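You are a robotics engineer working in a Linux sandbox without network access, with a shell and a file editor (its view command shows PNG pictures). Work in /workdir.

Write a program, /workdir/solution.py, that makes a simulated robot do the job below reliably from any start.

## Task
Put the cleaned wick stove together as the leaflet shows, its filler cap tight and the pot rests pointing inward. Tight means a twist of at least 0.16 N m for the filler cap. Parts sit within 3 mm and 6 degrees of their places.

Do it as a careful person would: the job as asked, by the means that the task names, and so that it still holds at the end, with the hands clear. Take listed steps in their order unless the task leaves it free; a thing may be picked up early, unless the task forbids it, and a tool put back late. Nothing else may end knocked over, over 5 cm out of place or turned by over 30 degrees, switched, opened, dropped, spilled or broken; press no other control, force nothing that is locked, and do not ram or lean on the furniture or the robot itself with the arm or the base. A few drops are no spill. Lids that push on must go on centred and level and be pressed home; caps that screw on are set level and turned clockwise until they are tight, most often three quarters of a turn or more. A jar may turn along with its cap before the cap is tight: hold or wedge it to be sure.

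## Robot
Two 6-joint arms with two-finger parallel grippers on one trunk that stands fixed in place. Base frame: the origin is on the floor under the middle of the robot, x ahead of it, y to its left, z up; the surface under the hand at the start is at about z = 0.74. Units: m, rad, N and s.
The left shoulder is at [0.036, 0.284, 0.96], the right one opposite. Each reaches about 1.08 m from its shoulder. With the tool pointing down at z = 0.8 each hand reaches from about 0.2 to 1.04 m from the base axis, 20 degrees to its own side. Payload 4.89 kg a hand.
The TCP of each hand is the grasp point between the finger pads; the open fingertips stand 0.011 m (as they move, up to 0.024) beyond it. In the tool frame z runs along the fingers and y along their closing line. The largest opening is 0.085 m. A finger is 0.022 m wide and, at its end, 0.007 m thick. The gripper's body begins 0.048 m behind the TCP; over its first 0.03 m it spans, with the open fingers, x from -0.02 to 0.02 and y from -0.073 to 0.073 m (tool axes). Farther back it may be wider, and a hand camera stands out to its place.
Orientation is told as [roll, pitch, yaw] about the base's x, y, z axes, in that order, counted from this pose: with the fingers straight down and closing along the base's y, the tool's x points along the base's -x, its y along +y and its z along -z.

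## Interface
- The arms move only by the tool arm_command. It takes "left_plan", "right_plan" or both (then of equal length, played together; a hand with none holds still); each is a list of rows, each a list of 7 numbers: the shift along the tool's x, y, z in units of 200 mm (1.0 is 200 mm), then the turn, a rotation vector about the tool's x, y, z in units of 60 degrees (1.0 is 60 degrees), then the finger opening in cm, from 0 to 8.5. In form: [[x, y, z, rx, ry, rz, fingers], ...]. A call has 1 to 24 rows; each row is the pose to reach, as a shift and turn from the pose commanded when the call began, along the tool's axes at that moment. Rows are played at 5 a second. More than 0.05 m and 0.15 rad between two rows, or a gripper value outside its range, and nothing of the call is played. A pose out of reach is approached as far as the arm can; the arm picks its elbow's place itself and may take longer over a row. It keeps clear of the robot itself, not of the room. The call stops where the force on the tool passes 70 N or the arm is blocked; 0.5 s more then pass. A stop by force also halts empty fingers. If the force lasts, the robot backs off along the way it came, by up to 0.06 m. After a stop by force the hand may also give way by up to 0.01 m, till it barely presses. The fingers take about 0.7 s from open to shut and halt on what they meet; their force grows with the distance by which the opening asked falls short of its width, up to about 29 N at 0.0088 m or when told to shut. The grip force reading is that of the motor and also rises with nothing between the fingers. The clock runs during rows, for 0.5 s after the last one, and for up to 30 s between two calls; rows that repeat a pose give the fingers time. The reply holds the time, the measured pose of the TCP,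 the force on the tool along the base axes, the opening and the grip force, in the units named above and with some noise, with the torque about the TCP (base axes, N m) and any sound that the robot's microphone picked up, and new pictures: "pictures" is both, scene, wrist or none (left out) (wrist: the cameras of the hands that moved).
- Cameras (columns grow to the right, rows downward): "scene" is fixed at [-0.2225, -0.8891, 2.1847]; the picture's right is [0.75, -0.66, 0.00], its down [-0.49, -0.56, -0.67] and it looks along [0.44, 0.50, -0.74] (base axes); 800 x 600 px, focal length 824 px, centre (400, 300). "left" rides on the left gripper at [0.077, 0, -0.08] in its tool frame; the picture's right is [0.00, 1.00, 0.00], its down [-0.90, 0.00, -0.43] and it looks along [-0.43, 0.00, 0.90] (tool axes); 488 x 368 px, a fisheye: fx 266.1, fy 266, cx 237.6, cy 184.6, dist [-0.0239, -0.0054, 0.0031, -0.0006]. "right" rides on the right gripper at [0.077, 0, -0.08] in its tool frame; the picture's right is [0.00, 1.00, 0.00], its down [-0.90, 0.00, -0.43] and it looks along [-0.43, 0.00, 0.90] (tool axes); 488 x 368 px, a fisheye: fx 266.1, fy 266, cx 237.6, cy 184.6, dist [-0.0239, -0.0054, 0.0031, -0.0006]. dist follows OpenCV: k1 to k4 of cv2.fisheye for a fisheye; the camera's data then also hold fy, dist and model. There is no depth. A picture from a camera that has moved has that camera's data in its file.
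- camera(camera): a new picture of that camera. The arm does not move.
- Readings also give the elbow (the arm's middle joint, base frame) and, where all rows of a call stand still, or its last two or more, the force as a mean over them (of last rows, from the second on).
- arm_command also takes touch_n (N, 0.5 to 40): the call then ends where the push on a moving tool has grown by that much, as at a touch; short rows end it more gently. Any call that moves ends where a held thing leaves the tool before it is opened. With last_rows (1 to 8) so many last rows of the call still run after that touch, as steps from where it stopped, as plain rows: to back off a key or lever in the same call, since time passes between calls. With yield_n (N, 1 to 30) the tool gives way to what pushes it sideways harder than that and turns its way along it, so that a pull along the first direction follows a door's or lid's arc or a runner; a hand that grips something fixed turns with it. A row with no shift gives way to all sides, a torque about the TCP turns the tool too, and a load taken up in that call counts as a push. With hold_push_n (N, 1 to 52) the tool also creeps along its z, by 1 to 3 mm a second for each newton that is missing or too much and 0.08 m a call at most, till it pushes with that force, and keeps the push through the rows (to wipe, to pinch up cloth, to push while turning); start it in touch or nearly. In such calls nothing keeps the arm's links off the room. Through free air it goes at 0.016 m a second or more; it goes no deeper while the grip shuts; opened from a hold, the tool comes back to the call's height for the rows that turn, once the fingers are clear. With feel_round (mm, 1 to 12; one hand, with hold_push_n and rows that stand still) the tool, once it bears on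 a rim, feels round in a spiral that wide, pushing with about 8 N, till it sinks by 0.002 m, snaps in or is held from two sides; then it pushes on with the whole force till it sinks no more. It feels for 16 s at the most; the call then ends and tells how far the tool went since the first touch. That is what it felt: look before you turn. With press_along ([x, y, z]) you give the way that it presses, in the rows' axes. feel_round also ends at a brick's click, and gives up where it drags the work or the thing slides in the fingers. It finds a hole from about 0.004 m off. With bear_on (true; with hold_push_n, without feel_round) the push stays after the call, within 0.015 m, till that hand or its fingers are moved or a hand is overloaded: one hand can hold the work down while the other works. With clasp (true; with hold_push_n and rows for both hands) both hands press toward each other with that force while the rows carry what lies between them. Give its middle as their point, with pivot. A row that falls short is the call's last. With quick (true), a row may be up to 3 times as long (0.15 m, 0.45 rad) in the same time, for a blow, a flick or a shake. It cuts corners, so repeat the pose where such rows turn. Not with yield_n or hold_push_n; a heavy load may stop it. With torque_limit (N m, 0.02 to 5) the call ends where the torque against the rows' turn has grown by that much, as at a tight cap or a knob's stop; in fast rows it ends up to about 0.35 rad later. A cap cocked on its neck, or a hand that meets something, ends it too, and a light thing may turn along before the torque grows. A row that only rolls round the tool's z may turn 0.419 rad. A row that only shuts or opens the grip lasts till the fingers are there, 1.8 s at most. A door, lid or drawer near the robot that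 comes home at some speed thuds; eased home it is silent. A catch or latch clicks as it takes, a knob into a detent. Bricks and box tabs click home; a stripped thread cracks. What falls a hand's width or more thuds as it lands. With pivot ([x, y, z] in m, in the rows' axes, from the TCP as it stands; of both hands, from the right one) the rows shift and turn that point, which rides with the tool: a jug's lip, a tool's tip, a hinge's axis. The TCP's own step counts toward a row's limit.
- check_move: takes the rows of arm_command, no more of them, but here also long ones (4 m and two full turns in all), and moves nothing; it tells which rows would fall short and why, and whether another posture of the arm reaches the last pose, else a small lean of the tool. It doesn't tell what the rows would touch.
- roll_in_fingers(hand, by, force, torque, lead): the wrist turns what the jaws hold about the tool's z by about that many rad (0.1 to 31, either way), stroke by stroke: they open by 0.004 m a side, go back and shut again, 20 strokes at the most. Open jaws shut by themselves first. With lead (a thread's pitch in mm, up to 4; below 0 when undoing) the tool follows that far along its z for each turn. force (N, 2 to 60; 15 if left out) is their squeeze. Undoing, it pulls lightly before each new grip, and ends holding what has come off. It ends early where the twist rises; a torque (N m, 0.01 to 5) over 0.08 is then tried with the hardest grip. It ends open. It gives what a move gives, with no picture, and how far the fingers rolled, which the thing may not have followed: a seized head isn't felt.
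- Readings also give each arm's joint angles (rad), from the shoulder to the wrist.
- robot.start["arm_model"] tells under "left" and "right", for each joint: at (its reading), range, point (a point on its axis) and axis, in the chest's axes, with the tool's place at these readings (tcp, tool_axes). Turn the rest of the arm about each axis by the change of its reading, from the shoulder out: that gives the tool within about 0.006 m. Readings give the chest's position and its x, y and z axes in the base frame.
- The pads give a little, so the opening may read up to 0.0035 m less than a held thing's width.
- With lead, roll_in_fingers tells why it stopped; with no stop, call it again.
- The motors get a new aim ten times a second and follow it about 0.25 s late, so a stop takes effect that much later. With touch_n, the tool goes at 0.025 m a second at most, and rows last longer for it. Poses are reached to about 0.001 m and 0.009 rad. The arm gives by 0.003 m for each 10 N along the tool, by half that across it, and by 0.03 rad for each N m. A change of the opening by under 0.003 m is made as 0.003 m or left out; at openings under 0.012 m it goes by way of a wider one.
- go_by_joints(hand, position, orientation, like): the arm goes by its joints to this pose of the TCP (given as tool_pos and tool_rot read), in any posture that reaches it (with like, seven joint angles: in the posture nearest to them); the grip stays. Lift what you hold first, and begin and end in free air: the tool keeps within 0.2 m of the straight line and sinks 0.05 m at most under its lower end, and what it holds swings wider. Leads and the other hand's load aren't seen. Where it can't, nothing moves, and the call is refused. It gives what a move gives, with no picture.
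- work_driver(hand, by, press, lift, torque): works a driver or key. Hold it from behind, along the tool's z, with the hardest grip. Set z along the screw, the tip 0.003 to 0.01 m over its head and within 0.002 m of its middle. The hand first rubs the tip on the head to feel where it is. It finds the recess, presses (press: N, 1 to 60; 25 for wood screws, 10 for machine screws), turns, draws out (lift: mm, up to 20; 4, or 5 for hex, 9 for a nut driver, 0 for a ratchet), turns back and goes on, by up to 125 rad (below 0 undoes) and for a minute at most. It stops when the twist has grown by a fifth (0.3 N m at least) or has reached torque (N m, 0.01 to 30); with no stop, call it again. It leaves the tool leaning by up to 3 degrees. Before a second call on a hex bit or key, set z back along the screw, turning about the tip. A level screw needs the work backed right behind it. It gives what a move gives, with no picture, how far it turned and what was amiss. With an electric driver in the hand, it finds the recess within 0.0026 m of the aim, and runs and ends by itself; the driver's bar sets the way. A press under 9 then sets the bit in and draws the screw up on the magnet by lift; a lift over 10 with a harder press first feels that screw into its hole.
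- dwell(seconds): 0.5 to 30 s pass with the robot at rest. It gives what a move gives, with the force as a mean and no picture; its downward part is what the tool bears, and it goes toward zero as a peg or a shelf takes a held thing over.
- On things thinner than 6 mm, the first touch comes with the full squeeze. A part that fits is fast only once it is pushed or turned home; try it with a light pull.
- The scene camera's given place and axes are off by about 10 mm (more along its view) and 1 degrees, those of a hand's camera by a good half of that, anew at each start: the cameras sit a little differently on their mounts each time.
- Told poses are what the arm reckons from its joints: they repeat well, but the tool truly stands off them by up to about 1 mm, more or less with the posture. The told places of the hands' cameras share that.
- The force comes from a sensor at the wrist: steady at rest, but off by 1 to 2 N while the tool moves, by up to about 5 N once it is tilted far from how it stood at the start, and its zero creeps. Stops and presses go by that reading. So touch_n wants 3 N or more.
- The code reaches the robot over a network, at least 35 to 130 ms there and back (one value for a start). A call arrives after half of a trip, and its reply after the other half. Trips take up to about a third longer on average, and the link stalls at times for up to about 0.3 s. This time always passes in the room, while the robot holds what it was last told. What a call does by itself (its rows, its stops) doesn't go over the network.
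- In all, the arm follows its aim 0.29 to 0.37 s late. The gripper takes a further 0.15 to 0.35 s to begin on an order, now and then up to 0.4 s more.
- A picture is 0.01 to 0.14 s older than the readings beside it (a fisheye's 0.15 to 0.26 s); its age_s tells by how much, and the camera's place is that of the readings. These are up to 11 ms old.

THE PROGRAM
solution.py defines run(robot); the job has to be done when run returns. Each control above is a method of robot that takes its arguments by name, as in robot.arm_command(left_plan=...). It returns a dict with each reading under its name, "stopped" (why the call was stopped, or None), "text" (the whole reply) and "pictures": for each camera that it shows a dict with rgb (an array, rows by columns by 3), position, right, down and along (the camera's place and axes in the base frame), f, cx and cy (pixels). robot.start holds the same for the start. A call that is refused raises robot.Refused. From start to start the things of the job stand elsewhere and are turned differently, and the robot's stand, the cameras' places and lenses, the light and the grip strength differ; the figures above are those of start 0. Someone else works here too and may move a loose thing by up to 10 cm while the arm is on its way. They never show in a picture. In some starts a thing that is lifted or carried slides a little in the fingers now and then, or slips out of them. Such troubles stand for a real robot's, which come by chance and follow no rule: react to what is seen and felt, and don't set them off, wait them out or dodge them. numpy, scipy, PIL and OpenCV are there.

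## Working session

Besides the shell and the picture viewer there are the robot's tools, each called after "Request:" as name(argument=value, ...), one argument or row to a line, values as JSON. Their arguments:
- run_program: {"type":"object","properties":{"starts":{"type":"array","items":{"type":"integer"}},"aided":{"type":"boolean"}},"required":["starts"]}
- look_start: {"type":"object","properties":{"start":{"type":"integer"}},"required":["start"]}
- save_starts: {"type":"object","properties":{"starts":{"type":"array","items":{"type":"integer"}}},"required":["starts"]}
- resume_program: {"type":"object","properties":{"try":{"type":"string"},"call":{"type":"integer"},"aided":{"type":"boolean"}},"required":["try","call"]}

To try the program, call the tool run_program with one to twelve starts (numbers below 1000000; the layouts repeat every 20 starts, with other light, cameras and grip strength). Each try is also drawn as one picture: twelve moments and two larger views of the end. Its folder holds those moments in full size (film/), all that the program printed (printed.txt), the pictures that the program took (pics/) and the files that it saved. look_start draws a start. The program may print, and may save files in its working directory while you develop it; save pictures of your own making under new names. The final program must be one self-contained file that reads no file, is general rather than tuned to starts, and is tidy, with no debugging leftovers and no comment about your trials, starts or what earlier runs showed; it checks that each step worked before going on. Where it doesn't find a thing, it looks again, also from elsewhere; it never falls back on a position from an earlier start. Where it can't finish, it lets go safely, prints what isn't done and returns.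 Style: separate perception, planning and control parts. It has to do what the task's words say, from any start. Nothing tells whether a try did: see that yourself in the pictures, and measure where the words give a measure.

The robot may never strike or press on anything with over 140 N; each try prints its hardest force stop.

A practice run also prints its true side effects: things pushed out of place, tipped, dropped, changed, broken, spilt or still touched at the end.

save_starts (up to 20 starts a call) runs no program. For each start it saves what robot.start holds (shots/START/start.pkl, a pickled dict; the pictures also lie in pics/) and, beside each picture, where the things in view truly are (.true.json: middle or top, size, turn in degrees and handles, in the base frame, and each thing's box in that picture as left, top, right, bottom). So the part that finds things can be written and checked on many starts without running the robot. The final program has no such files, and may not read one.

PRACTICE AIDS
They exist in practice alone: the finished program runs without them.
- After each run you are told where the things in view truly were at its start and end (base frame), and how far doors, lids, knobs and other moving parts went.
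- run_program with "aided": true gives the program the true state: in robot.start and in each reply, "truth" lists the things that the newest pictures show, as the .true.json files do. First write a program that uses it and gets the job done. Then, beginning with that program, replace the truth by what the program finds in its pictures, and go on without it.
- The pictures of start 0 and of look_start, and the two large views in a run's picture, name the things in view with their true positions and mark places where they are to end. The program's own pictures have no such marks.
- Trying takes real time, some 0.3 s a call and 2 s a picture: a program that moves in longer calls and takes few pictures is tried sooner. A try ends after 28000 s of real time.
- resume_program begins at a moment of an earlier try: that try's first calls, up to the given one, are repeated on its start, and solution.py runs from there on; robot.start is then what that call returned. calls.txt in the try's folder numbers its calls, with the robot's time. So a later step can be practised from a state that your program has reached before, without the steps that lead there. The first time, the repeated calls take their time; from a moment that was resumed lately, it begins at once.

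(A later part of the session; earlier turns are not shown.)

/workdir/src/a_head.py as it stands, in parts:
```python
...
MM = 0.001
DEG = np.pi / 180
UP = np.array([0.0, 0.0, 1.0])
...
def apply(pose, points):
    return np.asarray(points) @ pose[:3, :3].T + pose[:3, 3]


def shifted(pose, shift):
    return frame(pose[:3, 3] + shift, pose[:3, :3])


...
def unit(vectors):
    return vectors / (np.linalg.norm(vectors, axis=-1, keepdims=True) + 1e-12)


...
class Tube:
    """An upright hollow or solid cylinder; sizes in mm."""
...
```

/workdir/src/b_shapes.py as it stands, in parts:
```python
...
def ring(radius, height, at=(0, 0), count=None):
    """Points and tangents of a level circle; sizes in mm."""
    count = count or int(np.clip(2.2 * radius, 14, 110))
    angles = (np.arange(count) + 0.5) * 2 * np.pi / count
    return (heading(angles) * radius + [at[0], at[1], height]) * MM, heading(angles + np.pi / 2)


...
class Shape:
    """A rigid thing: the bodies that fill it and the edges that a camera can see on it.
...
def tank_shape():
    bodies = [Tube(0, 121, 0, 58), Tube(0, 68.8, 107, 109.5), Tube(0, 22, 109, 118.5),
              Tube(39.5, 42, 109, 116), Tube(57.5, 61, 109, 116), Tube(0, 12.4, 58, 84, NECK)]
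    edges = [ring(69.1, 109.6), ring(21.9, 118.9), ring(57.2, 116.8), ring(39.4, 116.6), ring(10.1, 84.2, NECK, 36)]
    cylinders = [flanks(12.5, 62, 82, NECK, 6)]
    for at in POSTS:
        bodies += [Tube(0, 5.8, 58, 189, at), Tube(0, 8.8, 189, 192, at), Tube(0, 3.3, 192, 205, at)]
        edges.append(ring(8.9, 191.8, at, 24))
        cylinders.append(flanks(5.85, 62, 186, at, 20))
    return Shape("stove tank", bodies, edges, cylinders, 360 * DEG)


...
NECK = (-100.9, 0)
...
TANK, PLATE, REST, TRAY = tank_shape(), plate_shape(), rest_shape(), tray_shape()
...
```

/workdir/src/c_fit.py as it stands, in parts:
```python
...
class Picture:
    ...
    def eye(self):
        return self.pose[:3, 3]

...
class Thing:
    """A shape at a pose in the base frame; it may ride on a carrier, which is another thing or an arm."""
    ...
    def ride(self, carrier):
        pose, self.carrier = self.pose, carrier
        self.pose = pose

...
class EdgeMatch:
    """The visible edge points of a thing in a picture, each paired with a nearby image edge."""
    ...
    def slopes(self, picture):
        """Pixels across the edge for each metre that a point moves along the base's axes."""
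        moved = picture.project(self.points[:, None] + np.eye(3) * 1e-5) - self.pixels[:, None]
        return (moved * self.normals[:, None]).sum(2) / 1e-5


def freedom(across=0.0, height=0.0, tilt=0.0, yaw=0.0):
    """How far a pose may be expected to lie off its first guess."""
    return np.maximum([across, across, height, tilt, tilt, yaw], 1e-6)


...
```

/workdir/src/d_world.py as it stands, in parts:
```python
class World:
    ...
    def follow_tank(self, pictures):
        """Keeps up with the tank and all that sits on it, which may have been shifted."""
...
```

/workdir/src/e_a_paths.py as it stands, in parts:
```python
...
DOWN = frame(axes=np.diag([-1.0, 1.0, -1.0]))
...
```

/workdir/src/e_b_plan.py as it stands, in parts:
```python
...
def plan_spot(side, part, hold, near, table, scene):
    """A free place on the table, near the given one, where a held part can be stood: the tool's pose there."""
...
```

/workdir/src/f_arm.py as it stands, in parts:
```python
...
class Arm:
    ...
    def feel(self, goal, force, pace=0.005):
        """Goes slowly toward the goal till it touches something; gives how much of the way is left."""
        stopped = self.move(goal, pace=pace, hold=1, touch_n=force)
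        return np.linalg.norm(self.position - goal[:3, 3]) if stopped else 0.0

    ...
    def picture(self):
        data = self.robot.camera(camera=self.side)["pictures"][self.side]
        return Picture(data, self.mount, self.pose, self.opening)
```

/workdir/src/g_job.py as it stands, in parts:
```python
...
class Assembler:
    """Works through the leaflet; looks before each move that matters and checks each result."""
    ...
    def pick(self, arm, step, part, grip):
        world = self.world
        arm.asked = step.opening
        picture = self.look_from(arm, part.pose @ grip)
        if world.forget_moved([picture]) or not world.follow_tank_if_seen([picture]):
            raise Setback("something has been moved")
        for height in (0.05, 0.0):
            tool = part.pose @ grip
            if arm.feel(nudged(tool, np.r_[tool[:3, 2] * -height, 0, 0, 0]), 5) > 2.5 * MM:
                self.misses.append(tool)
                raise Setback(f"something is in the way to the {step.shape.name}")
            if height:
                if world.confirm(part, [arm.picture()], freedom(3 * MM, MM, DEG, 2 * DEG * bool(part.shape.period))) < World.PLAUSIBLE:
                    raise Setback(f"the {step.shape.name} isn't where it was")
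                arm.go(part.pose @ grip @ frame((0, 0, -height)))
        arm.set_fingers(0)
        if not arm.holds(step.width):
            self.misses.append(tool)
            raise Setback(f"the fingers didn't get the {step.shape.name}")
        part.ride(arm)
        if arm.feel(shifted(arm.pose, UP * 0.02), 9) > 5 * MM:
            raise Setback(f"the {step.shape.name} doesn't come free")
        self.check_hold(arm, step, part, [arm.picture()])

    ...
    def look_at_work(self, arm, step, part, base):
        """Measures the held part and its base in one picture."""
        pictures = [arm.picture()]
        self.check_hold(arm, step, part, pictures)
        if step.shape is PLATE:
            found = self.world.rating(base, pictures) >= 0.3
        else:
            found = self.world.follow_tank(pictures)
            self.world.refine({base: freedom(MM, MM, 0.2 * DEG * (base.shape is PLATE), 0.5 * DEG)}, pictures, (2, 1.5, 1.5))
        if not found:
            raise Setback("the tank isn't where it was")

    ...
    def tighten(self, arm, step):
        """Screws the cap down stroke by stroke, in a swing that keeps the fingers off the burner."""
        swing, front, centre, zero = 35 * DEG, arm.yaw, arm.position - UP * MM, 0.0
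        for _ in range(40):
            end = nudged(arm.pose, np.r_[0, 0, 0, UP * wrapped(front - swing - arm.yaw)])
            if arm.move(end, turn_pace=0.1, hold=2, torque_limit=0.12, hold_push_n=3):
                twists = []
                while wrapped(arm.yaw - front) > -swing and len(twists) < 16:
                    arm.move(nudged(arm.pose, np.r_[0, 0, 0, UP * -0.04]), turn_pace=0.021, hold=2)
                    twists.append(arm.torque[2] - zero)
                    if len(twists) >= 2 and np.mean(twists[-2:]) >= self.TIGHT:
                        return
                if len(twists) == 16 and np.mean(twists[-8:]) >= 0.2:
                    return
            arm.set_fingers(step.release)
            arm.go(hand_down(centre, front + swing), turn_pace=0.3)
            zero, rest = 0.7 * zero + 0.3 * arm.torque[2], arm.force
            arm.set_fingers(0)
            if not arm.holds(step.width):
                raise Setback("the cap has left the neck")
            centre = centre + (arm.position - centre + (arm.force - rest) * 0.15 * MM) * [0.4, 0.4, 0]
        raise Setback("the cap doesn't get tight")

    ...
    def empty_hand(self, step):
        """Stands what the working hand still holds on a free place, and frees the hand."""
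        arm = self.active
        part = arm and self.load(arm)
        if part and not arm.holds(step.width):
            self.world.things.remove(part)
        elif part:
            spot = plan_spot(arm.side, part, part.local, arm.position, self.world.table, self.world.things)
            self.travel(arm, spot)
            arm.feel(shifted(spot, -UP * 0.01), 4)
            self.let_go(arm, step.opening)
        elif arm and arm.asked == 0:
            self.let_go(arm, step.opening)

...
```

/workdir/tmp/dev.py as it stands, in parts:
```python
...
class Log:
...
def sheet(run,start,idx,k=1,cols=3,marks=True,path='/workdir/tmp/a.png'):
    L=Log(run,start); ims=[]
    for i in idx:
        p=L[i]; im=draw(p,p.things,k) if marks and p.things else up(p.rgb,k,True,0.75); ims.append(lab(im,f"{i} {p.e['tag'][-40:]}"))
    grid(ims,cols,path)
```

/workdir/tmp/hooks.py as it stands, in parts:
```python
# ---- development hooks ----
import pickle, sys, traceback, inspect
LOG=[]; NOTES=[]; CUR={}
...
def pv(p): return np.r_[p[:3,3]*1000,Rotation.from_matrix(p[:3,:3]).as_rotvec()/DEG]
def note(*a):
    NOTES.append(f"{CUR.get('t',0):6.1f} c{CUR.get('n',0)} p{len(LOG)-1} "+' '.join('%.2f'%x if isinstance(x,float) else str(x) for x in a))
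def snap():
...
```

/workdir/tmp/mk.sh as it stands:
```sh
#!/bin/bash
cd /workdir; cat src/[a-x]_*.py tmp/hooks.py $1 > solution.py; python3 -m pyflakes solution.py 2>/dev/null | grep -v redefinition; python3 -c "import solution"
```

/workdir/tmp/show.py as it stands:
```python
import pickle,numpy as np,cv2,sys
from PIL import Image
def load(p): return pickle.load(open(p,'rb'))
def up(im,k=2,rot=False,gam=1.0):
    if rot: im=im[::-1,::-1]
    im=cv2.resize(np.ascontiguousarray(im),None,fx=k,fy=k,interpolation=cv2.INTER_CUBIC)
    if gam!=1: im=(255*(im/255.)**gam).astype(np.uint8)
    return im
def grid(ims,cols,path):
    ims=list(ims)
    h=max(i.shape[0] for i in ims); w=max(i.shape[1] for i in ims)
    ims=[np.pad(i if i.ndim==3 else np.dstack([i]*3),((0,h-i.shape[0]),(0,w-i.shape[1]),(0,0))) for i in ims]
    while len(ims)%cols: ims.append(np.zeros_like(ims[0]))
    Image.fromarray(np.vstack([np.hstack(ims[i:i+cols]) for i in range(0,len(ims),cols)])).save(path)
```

View /workdir/tmp/b.png

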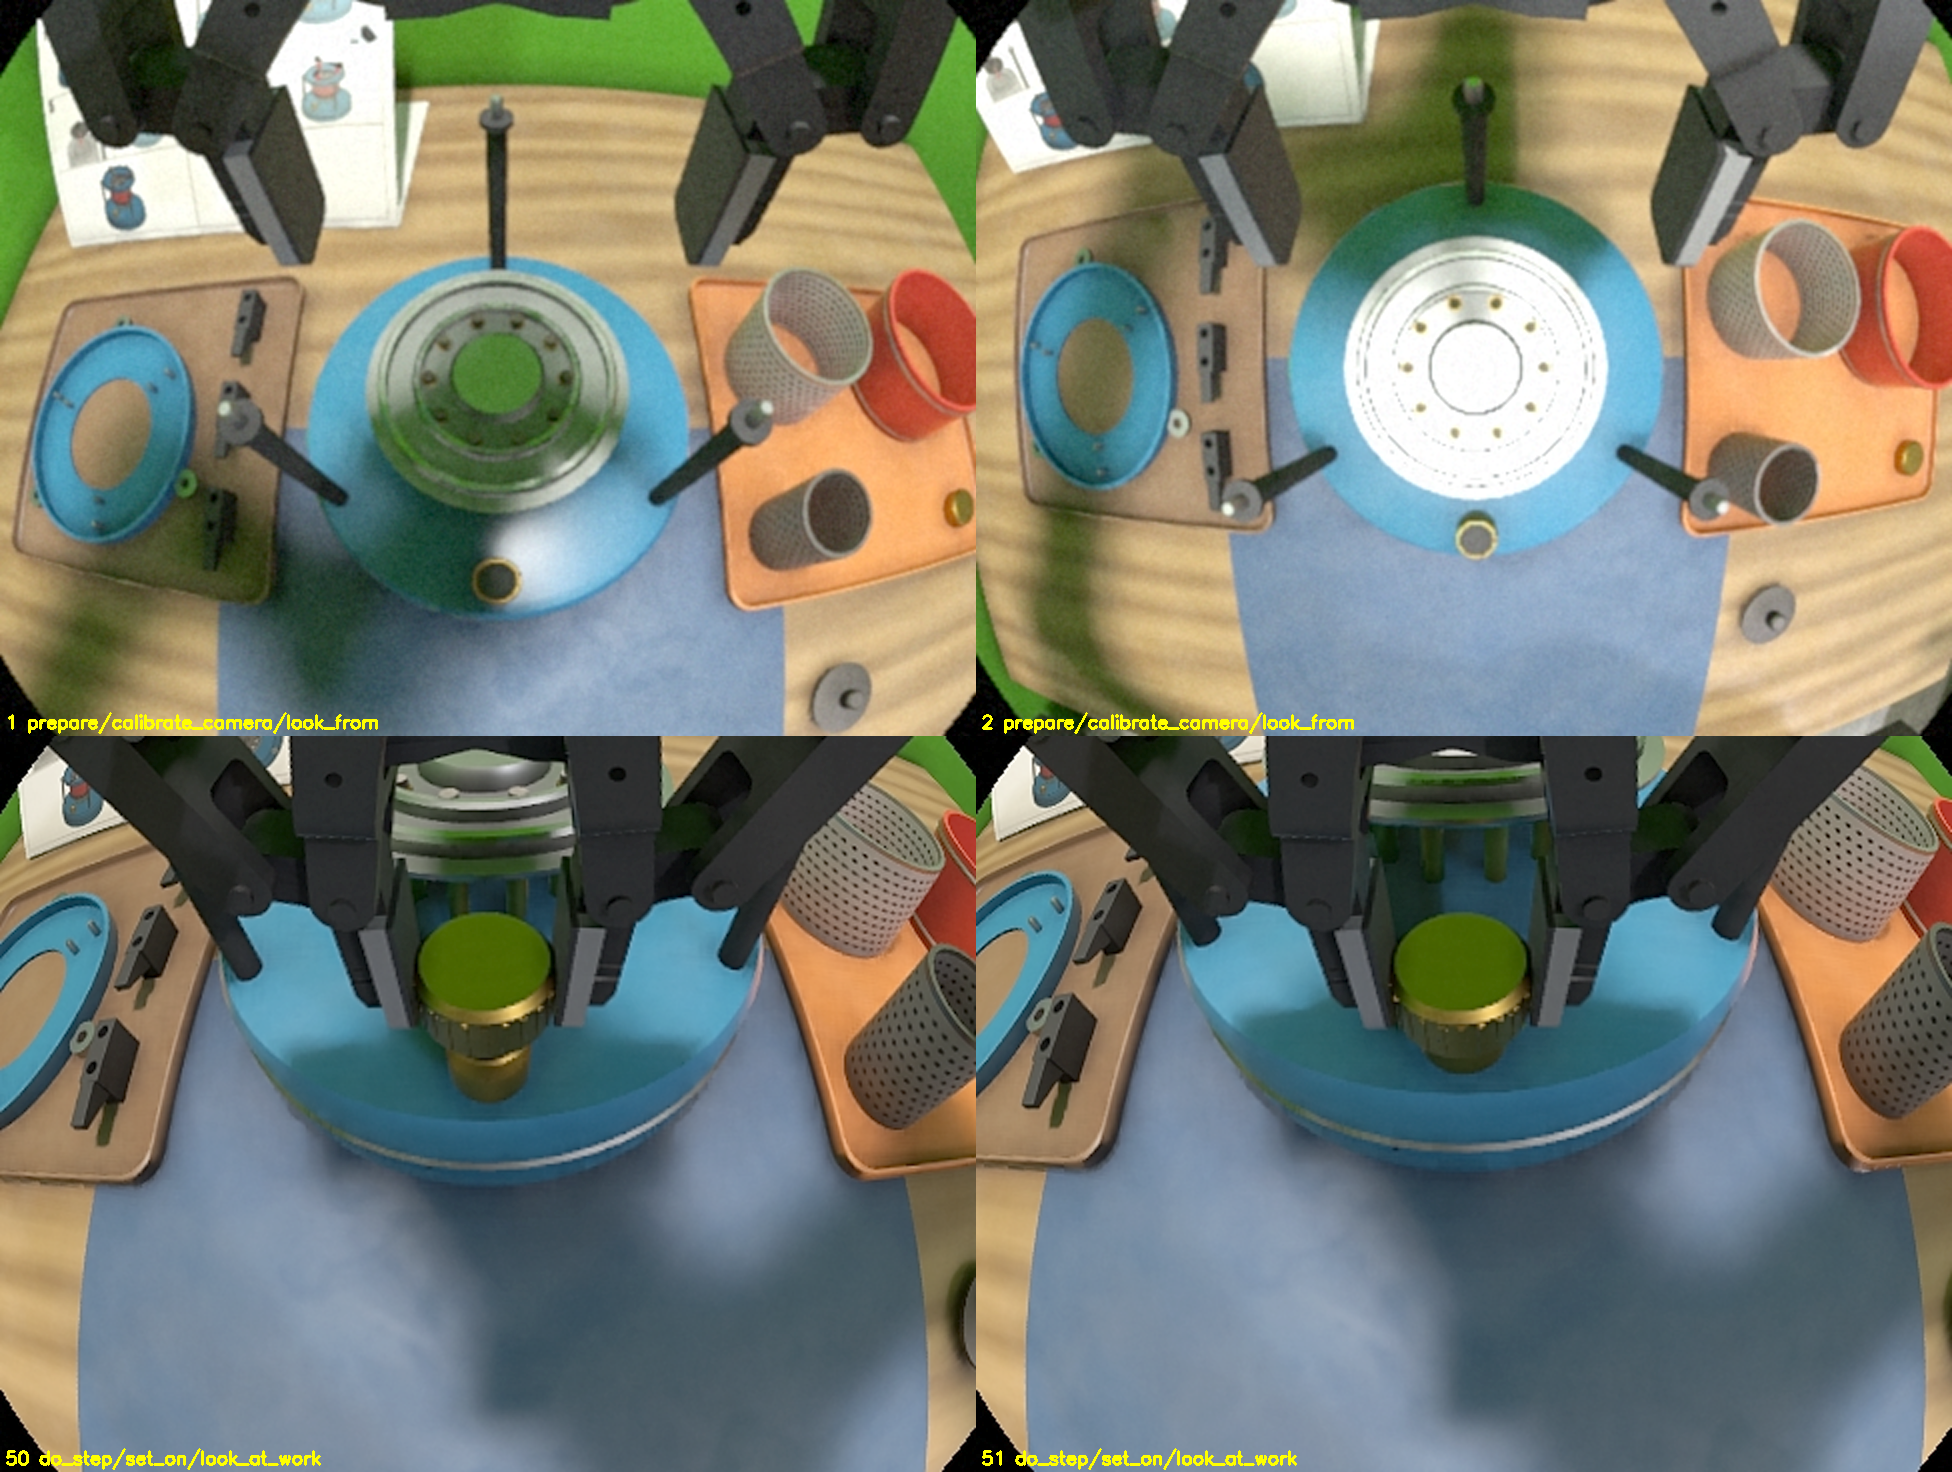

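```bash
cd /workdir; cat > tmp/t_ring.py <<'E'
exec(open('tmp/dev.py').read())
L=Log(15,0)
pics=[]
for i in range(11,len(L)):
    p=L[i]
    t=[t for t in p.things if t.shape is TANK]
    if t and i>=17 and i not in (51,60,69): pics.append((p,t[0]))
def fitring(r,z,at=(0,0),reach=1.5,count=None):
    for it in range(5):
        rows=[];g=[];w=[]
        S=Shape('x',TANK.bodies,[ring(r,z,at,count)])
        for p,t in pics:
            T=Thing(S,t.pose); m=EdgeMatch(T,p,[o for o in p.things if o.shape is not TANK],reach)
            if not len(m.gaps): continue
            s=m.slopes(p); rad=unit((m.points-apply(t.pose,np.r_[at[0],at[1],0]*MM))*[1,1,0])
            rows.append(np.c_[(s*rad).sum(1),s[:,2]]*MM); g.append(m.gaps); w.append(m.weights)
        rows=np.vstack(rows);g=np.concatenate(g);w=np.concatenate(w); w0=w; w=w/(1+(g/0.7)**2)
        d=np.linalg.solve(rows.T@(rows*w[:,None])+np.eye(2)*1,rows.T@(w*g)); r+=d[0]; z+=d[1]
    print('ring %.1f %.1f n %d support %.2f rms %.2f'%(r,z,len(g),np.mean(w0*np.exp(-(g/1.2)**2)),np.sqrt((w*g*g).sum()/w.sum())))
TANK.bodies[0]=Tube(0,118,0,57)
for r,z in ((119.5,58.5),(121,58),(122.5,32),(122.5,29),(122,1.5),(121,0)): fitring(r,z)
fitring(12.8,60,NECK,count=24)
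E
python3 tmp/t_ring.py
```

```text
ring 119.0 58.6 n 2739 support 0.68 rms 0.39
ring 119.1 58.6 n 2746 support 0.68 rms 0.40
ring 122.4 30.6 n 1731 support 0.59 rms 0.55
ring 122.4 30.4 n 1719 support 0.59 rms 0.55
ring 122.6 1.8 n 1657 support 0.51 rms 0.58
ring 122.1 0.8 n 1607 support 0.50 rms 0.63
ring 12.1 59.0 n 127 support 0.86 rms 0.37
```

```bash
cd /workdir; python3 - <<'E'
p='src/b_shapes.py'; s=open(p).read()
s=s.replace("""    edges = [ring(69.1, 109.6), ring(21.9, 118.9), ring(57.2, 116.8), ring(39.4, 116.6), ring(10.1, 84.2, NECK, 36)]
""","""    edges = [ring(69.1, 109.6), ring(21.9, 118.9), ring(57.2, 116.8), ring(39.4, 116.6), ring(119, 58.6, count=80),
             ring(122.4, 30.5, count=60), ring(10.1, 84.2, NECK, 36), ring(12.1, 59, NECK, 16)]
""").replace("Tube(0, 121, 0, 58)","Tube(0, 121, 0, 56.5), Tube(0, 117, 0, 58.3)").replace("Tube(0, 12.4, 58, 84, NECK)","Tube(0, 12.1, 58, 84, NECK)")
open(p,'w').write(s)
p='src/g_job.py'; s=open(p).read()
s=s.replace("""            spot = plan_spot(""","""            arm.feel(shifted(arm.pose, UP * 0.02), 9)
            spot = plan_spot(""")
open(p,'w').write(s)
E
cat > tmp/n.sh <<'E'
#!/bin/bash
# notes digest: n.sh run start
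f=$(ls /workdir/runs/$(printf %03d $1)_start${2:-*}/notes.txt)
grep -v "rate confirm \(heat\|large\|small\|flame\|pot\|tray\|top\|filler\|stove\)" $f | grep -v "rate calibrate" | sed 's/stopped in row.*as much as.*/touch/; s/  */ /g' | cut -c1-${3:-150}
E
chmod +x tmp/n.sh; tmp/mk.sh
```

```text
(no output)
```

Request:
run_program(
  starts=[0],
)

```text
start 0: the program ran to its end; ended at 528 s after 256 calls; force stops 0; side effects: none; picture: runs/016_start0/film.png
truly, at the start (base frame, m): stove tank middle [0.611, -0.013, 0.842], turned -90.0 degrees; small burner sleeve middle [0.533, -0.22, 0.784], turned 180.0 degrees; large burner sleeve middle [0.665, -0.238, 0.784], turned 180.0 degrees; flame spreader middle [0.394, -0.27, 0.753], turned -114.0 degrees; heat shield middle [0.66, -0.382, 0.783], turned 180.0 degrees; top plate middle [0.615, 0.329, 0.752], turned -80.0 degrees; pot rest middle [0.534, 0.185, 0.757], turned 2.0 degrees; pot rest middle [0.615, 0.188, 0.757], turned 2.0 degrees; pot rest middle [0.697, 0.19, 0.757], turned 2.0 degrees; filler cap middle [0.525, -0.425, 0.752], turned 180.0 degrees; orange tray middle [0.615, -0.32, 0.747], turned -90.0 degrees; brown tray middle [0.614, 0.296, 0.747], turned -88.0 degrees
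truly, at the end (base frame, m): stove tank middle [0.609, -0.005, 0.842], turned -94.0 degrees; small burner sleeve middle [0.533, -0.22, 0.784], turned 180.0 degrees; large burner sleeve middle [0.665, -0.238, 0.784], turned 180.0 degrees; flame spreader middle [0.394, -0.27, 0.753], turned -114.0 degrees; heat shield middle [0.66, -0.382, 0.783], turned 180.0 degrees; top plate middle [0.615, 0.329, 0.752], turned -80.0 degrees; pot rest middle [0.534, 0.185, 0.757], turned 2.0 degrees; pot rest middle [0.615, 0.188, 0.757], turned 2.0 degrees; pot rest middle [0.697, 0.19, 0.757], turned 2.0 degrees; filler cap middle [0.508, 0.002, 0.82], turned -162.0 degrees
Setback: the filler cap doesn't sit right.
Setback: the filler cap isn't to be seen.
Setback: the filler cap isn't to be seen.
Setback: the filler cap isn't to be seen.
Setback: the filler cap isn't to be seen.
Setback: the filler cap isn't to be seen.
Not done: filler cap, small burner sleeve, large burner sleeve, flame spreader, heat shield, top plate, pot rest, pot rest, pot rest
```

```bash
cd /workdir; tmp/n.sh 16 0 | sed -n 14,75p; python3 -c "
exec(open('tmp/dev.py').read())
sheet(16,0,[25,26,27,28],k=2,cols=2)
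"
```

```text
 96.5 c45 p20 plan filler cap right [ 526.3 -426.3 768.3 -0. -0. -15. ] 0.03
 119.8 c55 p23 rate follow_held filler cap [ 525.6 -426. 764.1 -0. 0.1 0. ] 0.68
 124.4 c57 p24 rate follow_held filler cap [511. -15. 987.6 1.5 0.3 15. ] 0.59
 124.4 c57 p24 rate follow_tank stove tank [612.6 -13.9 740.9 0. -0. 0.1] 0.80
 133.7 c61 p25 rate follow_held filler cap [512. -13.7 837.7 -0.4 -0.4 15.4] 0.67
 133.7 c61 p25 rate follow_tank stove tank [612.1 -13.5 741.2 0. -0. 0.1] 0.67
 137.2 c63 p25 stop right [511.5 -13.3 841.5 -0.5 -0.4 0.1] w 33.20 F [ 0.7 -0.3 0. ] Tz -0.01 touch
 137.2 c64 p26 rate follow_held filler cap [511.1 -13.4 817.1 0.4 0.2 14.9] 0.62
 137.2 c64 p26 rate follow_tank stove tank [611.6 -13.5 741.4 0. -0. 0.1] 0.60
 296.7 c125 p26 stop right [512.5 0.2 840.2 0.2 -0.3 -15.7] w 33.50 F [ 0.8 -1. 0.1] Tz -0.11 stopped in row 11 (right hand): the torque grew by the a
 312.1 c135 p27 rate check_seated filler cap [510.3 -13.4 812.9 -0.1 -0.2 15.1] 0.01
 312.1 c135 p27 seated filler cap 3.29 0.08 0.20 0.01
 312.1 c135 p27 rate check_seated filler cap [510.3 -13.4 812.9 -0.1 -0.2 15.1] 0.01
 312.1 c135 p27 SETBACK the filler cap doesn't sit right
 324.9 c142 p30 rate follow_tank stove tank [609.2 -6.2 740.9 0. -0. -4.1] 0.66
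 324.9 c142 p30 rate follow_tank stove tank [609.2 -6.2 740.9 0. -0. -4.1] 0.66
 342.1 c150 p34 rate follow_tank stove tank [608.9 -5.7 740. 0. -0. -4. ] 0.59
 359.4 c159 p38 rate follow_tank stove tank [610. -6. 740.8 0. -0. -4. ] 0.72
 359.4 c159 p38 SETBACK the filler cap isn't to be seen
 368.5 c165 p41 rate follow_tank stove tank [609.8 -6. 740.6 0. -0. -4. ] 0.72
 383.8 c174 p45 rate follow_tank stove tank [609.1 -5.9 739.9 0. -0. -4. ] 0.59
 400.0 c183 p49 rate follow_tank stove tank [610.2 -5.9 740.5 0. -0. -4. ] 0.71
 400.0 c183 p49 SETBACK the filler cap isn't to be seen
 409.3 c189 p52 rate follow_tank stove tank [610.2 -6. 740.9 0. -0. -4. ] 0.73
 424.6 c198 p56 rate follow_tank stove tank [609.1 -5.7 740.3 0. -0. -4.1] 0.60
 441.4 c207 p60 rate follow_tank stove tank [610.2 -5.8 740.7 0. -0. -4. ] 0.70
 441.4 c207 p60 SETBACK the filler cap isn't to be seen
 450.3 c213 p63 rate follow_tank stove tank [610.1 -5.9 740.7 0. -0. -4. ] 0.72
 465.5 c222 p67 rate follow_tank stove tank [608.9 -5.7 739.8 0. -0. -4. ] 0.58
 482.1 c231 p71 rate follow_tank stove tank [610.2 -5.7 740.5 0. -0. -4.1] 0.71
 482.1 c231 p71 SETBACK the filler cap isn't to be seen
 491.0 c237 p74 rate follow_tank stove tank [610.2 -6. 740.8 0. -0. -4. ] 0.72
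 506.2 c246 p78 rate follow_tank stove tank [609.1 -5.8 740.3 0. -0. -4.1] 0.60
 522.4 c255 p82 rate follow_tank stove tank [610.3 -6.1 740.6 0. -0. -4.1] 0.71
 522.4 c255 p82 SETBACK the filler cap isn't to be seen
```

View /workdir/tmp/a.png

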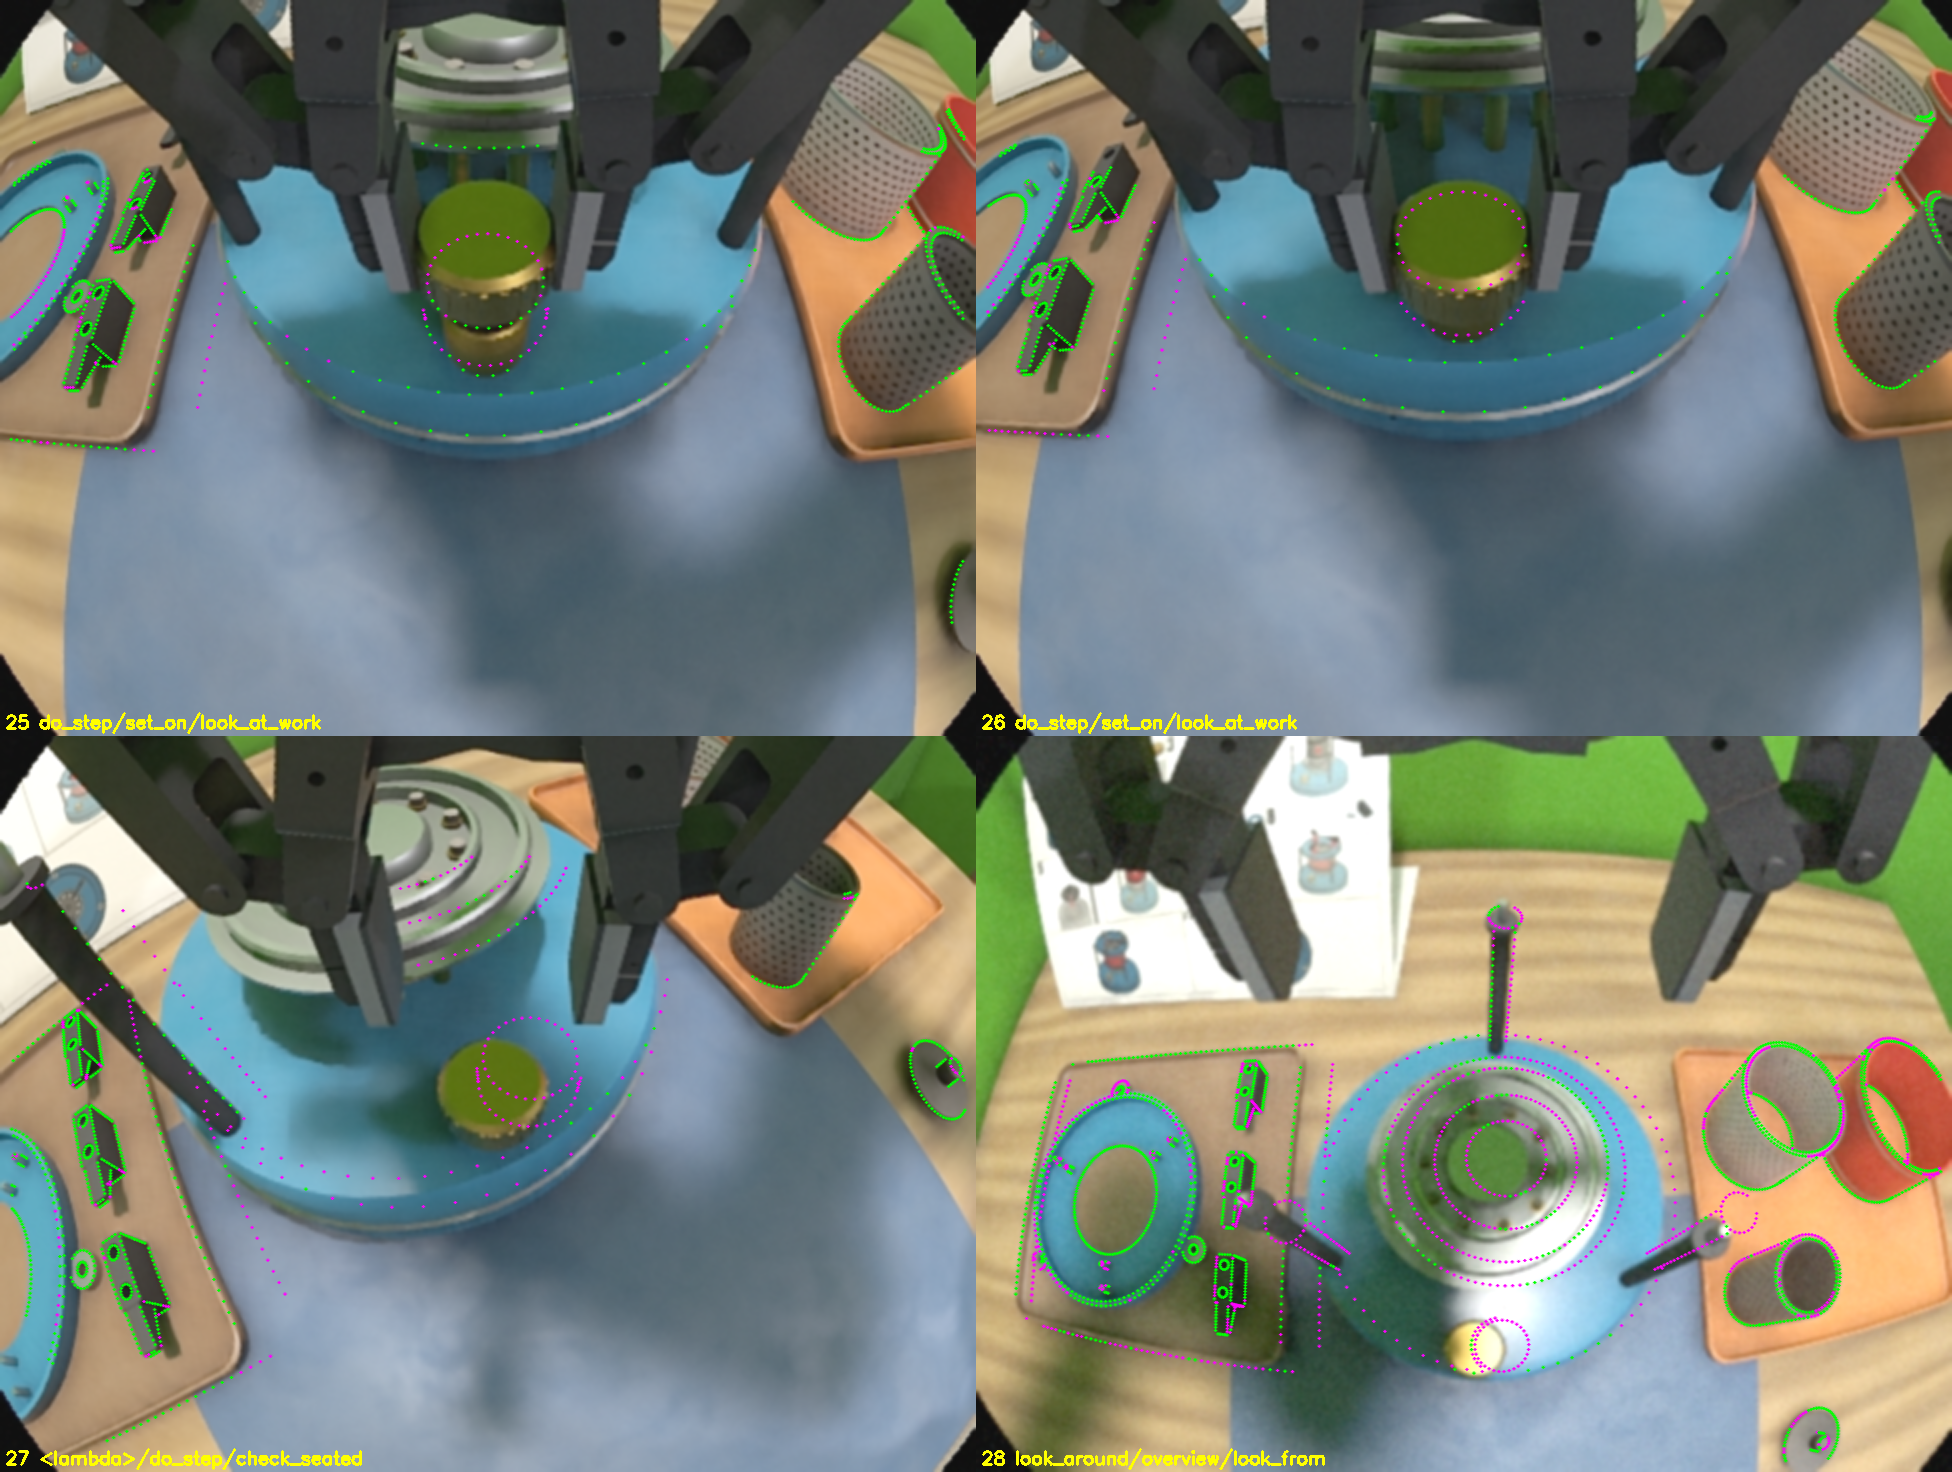

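```bash
cd /workdir; python3 - <<'E'
p='src/g_job.py'; s=open(p).read()
s=s.replace("""            zero, rest = 0.7 * zero + 0.3 * arm.torque[2], arm.force
""","""            zero = 0.7 * zero + 0.3 * arm.torque[2]
""").replace("""            centre = centre + (arm.position - centre + (arm.force - rest) * 0.15 * MM) * [0.4, 0.4, 0]
""","""            note("stroke", pv(arm.pose @ DOWN), arm.force, zero)
""")
s=s.replace("""        pictures = [arm.picture()]
        looseness = freedom(2 * MM, 3 * MM, 3 * DEG, 2 * DEG * bool(part.shape.period))
        freedoms = {part: looseness} if step.shape is PLATE else {part: looseness, base: freedom(MM, MM, 0, 0.5 * DEG)}
""","""        pictures = [arm.picture()]
        part.ride(base)
        self.world.follow_tank(pictures)
        part.ride(None)
        looseness = freedom(2 * MM, 3 * MM, 3 * DEG, 2 * DEG * bool(part.shape.period))
        freedoms = {part: looseness} if step.shape is PLATE else {part: looseness, base: freedom(MM, MM, 0, 0.5 * DEG)}
""")
open(p,'w').write(s)
p='tmp/hooks.py'; s=open(p).read()
s=s.replace("import pickle, sys,","import time, pickle, sys,").replace("LOG=[];","T0=time.time(); LOG=[];").replace("""{CUR.get('t',0):6.1f} c""","""{CUR.get('t',0):6.1f} r{time.time()-T0:.0f}/{time.process_time():.0f} c""")
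s+="""
Assembler.ATTEMPTS=2
"""
open(p,'w').write(s)
E
tmp/mk.sh
```

```text
(no output)
```

Request:
run_program(
  starts=[0],
)

```text
start 0: the program ran to its end; ended at 546 s after 271 calls; force stops 0; side effects: none; picture: runs/017_start0/film.png
truly, at the start (base frame, m): stove tank middle [0.611, -0.013, 0.842], turned -90.0 degrees; small burner sleeve middle [0.533, -0.22, 0.784], turned 180.0 degrees; large burner sleeve middle [0.665, -0.238, 0.784], turned 180.0 degrees; flame spreader middle [0.394, -0.27, 0.753], turned -114.0 degrees; heat shield middle [0.66, -0.382, 0.783], turned 180.0 degrees; top plate middle [0.615, 0.329, 0.752], turned -80.0 degrees; pot rest middle [0.534, 0.185, 0.757], turned 2.0 degrees; pot rest middle [0.615, 0.188, 0.757], turned 2.0 degrees; pot rest middle [0.697, 0.19, 0.757], turned 2.0 degrees; filler cap middle [0.525, -0.425, 0.752], turned 180.0 degrees; orange tray middle [0.615, -0.32, 0.747], turned -90.0 degrees; brown tray middle [0.614, 0.296, 0.747], turned -88.0 degrees
truly, at the end (base frame, m): stove tank middle [0.611, -0.013, 0.842], turned -90.0 degrees; small burner sleeve middle [0.611, -0.012, 0.89], turned 165.0 degrees; large burner sleeve middle [0.611, -0.012, 0.89], turned 135.0 degrees; flame spreader middle [0.612, -0.013, 0.936], turned -114.0 degrees; heat shield middle [0.611, -0.012, 0.889], turned -167.0 degrees; top plate middle [0.605, -0.022, 0.94], turned 150.0 degrees; pot rest middle [0.534, 0.185, 0.757], turned 2.0 degrees; pot rest middle [0.616, 0.188, 0.757], turned 2.0 degrees; pot rest middle [0.697, 0.19, 0.757], turned 2.0 degrees; filler cap middle [0.51, -0.013, 0.82], turned -159.0 degrees
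Setback: something has been moved.
Setback: something has been moved.
Not done: pot rest, pot rest, pot rest
```

```bash
cd /workdir; tmp/n.sh 17 0 | sed -n 13,200p
```

```text
 96.3 r162/24 c45 p20 found filler cap [ 526.6 -426.3 743.6 -0. -0. 0. ] 0.80
 96.3 r162/24 c45 p20 plan filler cap right [ 526.6 -426.3 768. -0. -0. -15. ] 0.03
 119.7 r201/24 c55 p23 rate follow_held filler cap [ 525.2 -425.8 764. 0.1 0.2 0. ] 0.69
 124.2 r212/25 c57 p24 rate follow_held filler cap [509.9 -13.8 984.6 0.7 0.2 15.1] 0.59
 124.2 r212/25 c57 p24 rate follow_tank stove tank [612.3 -13.8 740.2 0. -0. 0.2] 0.79
 133.5 r233/25 c61 p25 rate follow_held filler cap [511.2 -14.2 836.1 -0.5 -1. 15.6] 0.67
 133.5 r233/25 c61 p25 rate follow_tank stove tank [611.9 -13.6 740.5 0. -0. 0.1] 0.64
 137.0 r241/25 c63 p25 stop right [511.4 -13.4 840.5 -0.2 -0.3 -0.2] w 33.50 F [0.5 0.1 0.1] Tz 0.00 touch
 137.0 r242/25 c64 p26 rate follow_held filler cap [511. -13.7 816.6 0.3 0.2 15.1] 0.64
 137.0 r242/25 c64 p26 rate follow_tank stove tank [611.6 -13.5 740.8 0. -0. 0.2] 0.61
 145.2 r255/25 c68 p26 stroke [511.2 -12.7 840. 0.1 -0.2 34.4] [-0.3 1.2 0.6] -0.01
 154.6 r270/25 c72 p26 stroke [511.4 -12.5 839.7 -0.1 -0. 34.8] [-0.5 0.6 0.1] -0.01
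 164.2 r288/25 c76 p26 stroke [511.9 -12.2 839.1 0.1 0.2 34.5] [ 1.1 -1.7 0.4] -0.02
 174.1 r309/25 c80 p26 stroke [511.9 -12. 839.1 -0.1 -0.2 34.8] [ 1.9 -2. 0.7] -0.01
 185.7 r332/25 c84 p26 stroke [511.3 -11.8 839.2 -0.1 -0.1 34.4] [ 1.9 -2.3 0.1] -0.01
 195.8 r348/25 c88 p26 stroke [511.4 -11.3 838.3 -0.1 0. 34.6] [ 1.5 -2.8 0.6] -0.01
 205.4 r367/25 c92 p26 stroke [510.9 -11.5 838.7 -0.1 -0.3 34.6] [ 1.4 -2.1 0.5] -0.01
 215.7 r385/25 c96 p26 stroke [511.3 -11.3 838.8 0.3 0.5 34.4] [ 1.2 -1.1 -0.2] -0.02
 226.1 r401/25 c100 p26 stroke [511.3 -11.1 838.9 0.3 0. 34.7] [-0.5 0.6 0.8] -0.02
 235.3 r419/25 c104 p26 stroke [510.9 -11.7 840.2 0.6 -0. 34.9] [-2. 2.4 1.1] -0.02
 246.4 r441/25 c108 p26 stroke [510.6 -11.7 840.2 0.3 -0. 34.9] [-3.2 2.9 2.4] -0.02
 257.2 r462/25 c112 p26 stroke [511.6 -11.7 839.7 -0.2 0.2 34.8] [-2.9 4.2 1.5] -0.03
 267.3 r480/25 c116 p26 stroke [511.9 -12.3 839. 0.2 0.1 34.5] [-2.8 2.6 1.1] -0.02
 277.8 r499/25 c120 p26 stroke [512.3 -12. 838.8 0.3 -0.2 34.5] [-1.4 1.3 0.5] -0.03
 289.2 r522/25 c124 p26 stroke [512.1 -11.7 838.6 -0.2 -0.3 34.8] [ 0.9 -0.9 0.6] -0.02
 292.4 r531/25 c125 p26 stop right [511.8 -13.4 838.4 -0.4 -0.2 -17.3] w 33.50 F [-0.4 -0.5 1.3] Tz -0.19 stopped in row 12 (right hand): the torque g
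 304.4 r552/25 c133 p27 rate follow_tank stove tank [611.7 -13.2 740.5 -0. -0. 0.1] 0.74
 304.4 r552/25 c133 p27 rate check_seated filler cap [511.1 -13.6 811.6 -0.2 0.3 15.1] 0.68
 304.4 r552/25 c133 p27 seated filler cap 0.47 -0.94 0.33 0.68
 304.4 r552/25 c133 p27 rate check_seated filler cap [511.1 -13.6 811.6 -0.2 0.3 15.1] 0.68
 304.4 r552/25 c133 p27 plan small burner sleeve right [ 533.7 -220.7 811.3 -0.2 -0. 15. ] 0.02
 307.5 r557/26 c135 p28 rate follow_tank stove tank [611.1 -13.9 740.7 0. 0. 0. ] 0.77
 323.4 r580/26 c143 p30 rate follow_held small burner sleeve [ 533.7 -222.2 764.2 -0.1 -0.1 -0. ] 0.69
 327.0 r586/26 c145 p31 rate follow_held small burner sleeve [612.1 -13.2 985.3 0.4 -0. -15. ] 0.73
 327.0 r586/26 c145 p31 rate follow_tank stove tank [612.2 -13.4 740.1 0. -0. -0. ] 0.74
 334.1 r600/26 c148 p32 rate follow_held small burner sleeve [612.8 -14.5 871.4 -0.5 -0.1 -15. ] 0.64
 334.1 r600/26 c148 p32 rate follow_tank stove tank [611.8 -13.5 740. -0. -0. 0. ] 0.79
 341.8 r611/26 c153 p32 stop right [611.6 -13.2 917.9 0. 0. 0.4] w 56.40 F [ 0.2 -0.7 1.3] Tz 0.00 touch
 341.8 r613/26 c154 p33 rate follow_held small burner sleeve [611.8 -13.3 850.3 0.1 0.1 -15. ] 0.67
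 341.8 r613/26 c154 p33 rate follow_tank stove tank [611.7 -13.1 740.1 0. -0. 0. ] 0.78
 346.2 r618/26 c157 p34 rate follow_tank stove tank [611.9 -13.5 739.7 0. -0. 0. ] 0.78
 346.2 r619/26 c157 p34 rate check_seated small burner sleeve [612.1 -13.8 849.9 -0. -0.1 -15. ] 0.78
 346.2 r619/26 c157 p34 seated small burner sleeve 0.40 0.38 0.11 0.78
 346.2 r619/26 c157 p34 rate check_seated small burner sleeve [612.1 -13.8 849.9 -0. -0.1 -15. ] 0.78
 346.2 r619/26 c157 p34 plan large burner sleeve right [ 697.7 -271. 830.2 -0.2 0.2 45. ] 0.08
 349.3 r624/27 c159 p35 rate follow_tank stove tank [611.1 -13.5 740.2 0. -0. 0. ] 0.77
 364.0 r643/27 c167 p37 rate follow_held large burner sleeve [ 666.3 -239.4 764.1 -0. -0.1 -0.1] 0.87
 367.8 r651/27 c169 p38 rate follow_held large burner sleeve [611. -14.2 985.8 -0.3 0. -44.9] 0.83
 367.8 r651/27 c169 p38 rate follow_tank stove tank [611.9 -13.3 740. 0. -0. -0.1] 0.70
 375.9 r665/27 c173 p39 rate follow_held large burner sleeve [611.1 -13.8 869.4 -0. 0.3 -44.9] 0.87
 375.9 r665/27 c173 p39 rate follow_tank stove tank [611.9 -13.3 740.2 0. -0. 0. ] 0.79
 383.5 r676/27 c178 p39 stop right [611.8 -58.1 935.6 0.1 0. 0.2] w 4.30 F [ 0.7 -0.5 1. ] Tz 0.02 touch
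 383.5 r678/27 c179 p40 rate follow_held large burner sleeve [612.5 -13.2 850.4 0. -0.1 -44.8] 0.87
 383.5 r678/27 c179 p40 rate follow_tank stove tank [612. -13.4 740.2 0. -0. -0. ] 0.79
 387.5 r686/27 c182 p41 rate follow_tank stove tank [611.8 -13.2 740.2 0. -0. 0. ] 0.75
 387.5 r686/28 c182 p41 rate check_seated large burner sleeve [612. -13.4 850.3 -0.2 0. -44.7] 0.82
 387.5 r686/28 c182 p41 seated large burner sleeve 0.50 -0.04 0.23 0.82
 387.5 r686/28 c182 p41 rate check_seated large burner sleeve [612. -13.4 850.3 -0.2 0. -44.7] 0.82
 387.5 r686/28 c182 p41 plan flame spreader right [ 394.8 -270.8 774.8 0. 0. 0. ] 0.02
 408.1 r713/28 c192 p44 rate follow_held flame spreader [ 395.1 -270.4 758.3 -0.2 -0.1 -0. ] 0.62
 412.3 r721/28 c194 p45 rate follow_held flame spreader [610.4 -13.2 976.8 -0.1 -1.2 -0. ] 0.58
 412.3 r721/28 c194 p45 rate follow_tank stove tank [612.4 -13.3 740. -0. -0. -0. ] 0.71
 416.3 r730/28 c197 p46 rate follow_held flame spreader [612. -13. 941.9 0.4 0.2 -0.1] 0.55
 416.3 r730/28 c197 p46 rate follow_held flame spreader [612.2 -13. 941.5 0.5 -0.1 -0.1] 0.54
 416.3 r730/28 c197 p46 rate follow_held flame spreader [611.9 -12.9 932.8 0.7 -0.9 -0.1] 0.26
 416.3 r730/28 c197 p46 rate follow_tank stove tank [612.1 -13.1 739.9 -0. -0. 0. ] 0.71
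 422.6 r742/28 c201 p46 stop right [613.4 -12.7 959.5 -0.2 1.2 -0.2] w 15.90 F [ 0.3 -0.9 -0.2] Tz 0.00 touch
 422.6 r743/28 c202 p47 rate follow_held flame spreader [612.2 -13. 923.6 -0.6 -0.2 0. ] 0.52
 422.6 r743/28 c202 p47 rate follow_held flame spreader [612. -12.9 922.6 -0.7 -2.6 0. ] 0.44
 422.6 r743/28 c202 p47 rate follow_held flame spreader [613.1 -12.9 915.7 -0.7 1.1 0. ] 0.17
 422.6 r743/29 c202 p47 rate follow_tank stove tank [611.7 -12.9 739.9 -0. -0. 0. ] 0.74
 427.1 r751/29 c205 p48 rate follow_tank stove tank [612. -13.2 740.1 -0. -0. -0. ] 0.74
 427.1 r752/29 c205 p48 rate check_seated flame spreader [612.5 -13.2 923.7 -0.2 -0.2 -0. ] 0.60
 427.1 r752/29 c205 p48 seated flame spreader 0.56 0.65 0.29 0.60
 427.1 r752/29 c205 p48 rate check_seated flame spreader [612.5 -13.2 923.7 -0.2 -0.2 -0. ] 0.60
 427.1 r752/29 c205 p48 plan heat shield right [ 644.3 -445. 826.8 0.2 0.1 -15. ] 0.01
 446.1 r782/29 c215 p51 rate follow_held heat shield [ 662.6 -383.6 763.7 -0.3 0.1 -0. ] 0.83
 450.5 r790/29 c217 p52 rate follow_held heat shield [613.4 -14.2 985.8 -0.2 -0.2 14.8] 0.81
 450.5 r790/29 c217 p52 rate follow_tank stove tank [611.9 -13.5 740.4 -0. -0. -0.1] 0.78
 458.7 r799/29 c221 p53 rate follow_held heat shield [611.8 -14. 869.8 -0.1 0.2 14.9] 0.78
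 458.7 r800/30 c221 p53 rate follow_tank stove tank [611.6 -13.3 741. -0. -0. 0.1] 0.77
 466.4 r808/30 c226 p53 stop right [609.3 -77. 933.9 0.7 -0.3 -0.1] w 2.70 F [ 1.1 -0.2 0.8] Tz 0.00 touch
 466.4 r810/30 c227 p54 rate follow_held heat shield [612.3 -13.3 851. -0.1 -0.4 14.9] 0.80
 466.4 r810/30 c227 p54 rate follow_tank stove tank [611.5 -13.2 740.6 -0. -0. -0. ] 0.79
 470.5 r817/30 c230 p55 rate follow_tank stove tank [611.7 -13.2 740.6 -0. -0. 0. ] 0.72
 470.5 r817/30 c230 p55 rate check_seated heat shield [612.3 -13.5 850.6 -0.4 -0.2 14.9] 0.81
 470.5 r817/30 c230 p55 seated heat shield 0.65 -0.33 0.44 0.81
 470.5 r817/30 c230 p55 rate check_seated heat shield [612.3 -13.5 850.6 -0.4 -0.2 14.9] 0.81
 470.5 r817/30 c230 p55 plan top plate left [655.4 266.3 769.3 0. 0.3 40. ] 0.27
 478.5 r826/30 c233 p56 rate follow_tank stove tank [611.5 -12.9 741.3 -0. -0. -0.1] 0.65
 503.6 r862/31 c245 p60 rate follow_held top plate [605.2 326.1 764.1 -0.8 0.3 9.9] 0.68
 510.3 r877/31 c248 p61 rate follow_held top plate [ 611.3 -14.6 983.7 -0.5 -0.3 -120.3] 0.71
 510.3 r877/31 c248 p61 rate look_at_work stove tank [611.1 -13.5 741.2 -0. -0. -0.1] 0.65
 514.1 r884/31 c251 p62 rate follow_held top plate [ 611.2 -13.6 958.4 0.1 -0.1 -120.4] 0.71
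 514.1 r884/31 c251 p62 rate look_at_work stove tank [611.1 -13.5 741.2 -0. -0. -0.1] 0.60
 522.3 r902/31 c256 p62 stop left [531.7 -13. 958.3 -0.2 0. -90.2] w 38.10 F [ 0. 0.3 -1.7] Tz 0.02 touch
 522.3 r903/31 c257 p63 rate follow_held top plate [ 611.2 -14. 934.3 0.2 -1.4 -120.3] 0.70
 522.3 r903/31 c257 p63 rate look_at_work stove tank [611.1 -13.5 741.2 -0. -0. -0.1] 0.66
 526.6 r909/32 c260 p64 rate follow_tank stove tank [610.9 -13.5 740.4 -0. -0. -0.2] 0.72
 526.6 r909/32 c260 p64 rate check_seated top plate [ 610.9 -13.8 933.1 -0. -0.4 -120.4] 0.75
 526.6 r909/32 c260 p64 seated top plate 0.37 0.71 0.36 0.75
 526.6 r909/32 c260 p64 rate check_seated top plate [ 610.9 -13.8 933.1 -0. -0.4 -120.4] 0.75
 526.6 r909/32 c260 p64 plan pot rest left [544.9 185.3 775. 0.5 0. 2.6] 1.42
 531.4 r914/32 c262 p65 SETBACK something has been moved
 538.0 r924/33 c268 p68 rate follow_tank stove tank [610.7 -12.5 741.6 -0. -0. -0.2] 0.65
 538.0 r925/34 c268 p68 found tray [631.9 309.8 739.7 -0. 0. 91.7] 0.43
 538.0 r925/34 c268 p68 plan pot rest left [545.5 185. 775.9 0.6 0.3 1.8] 2.98
 543.0 r930/34 c270 p69 SETBACK something has been moved
```

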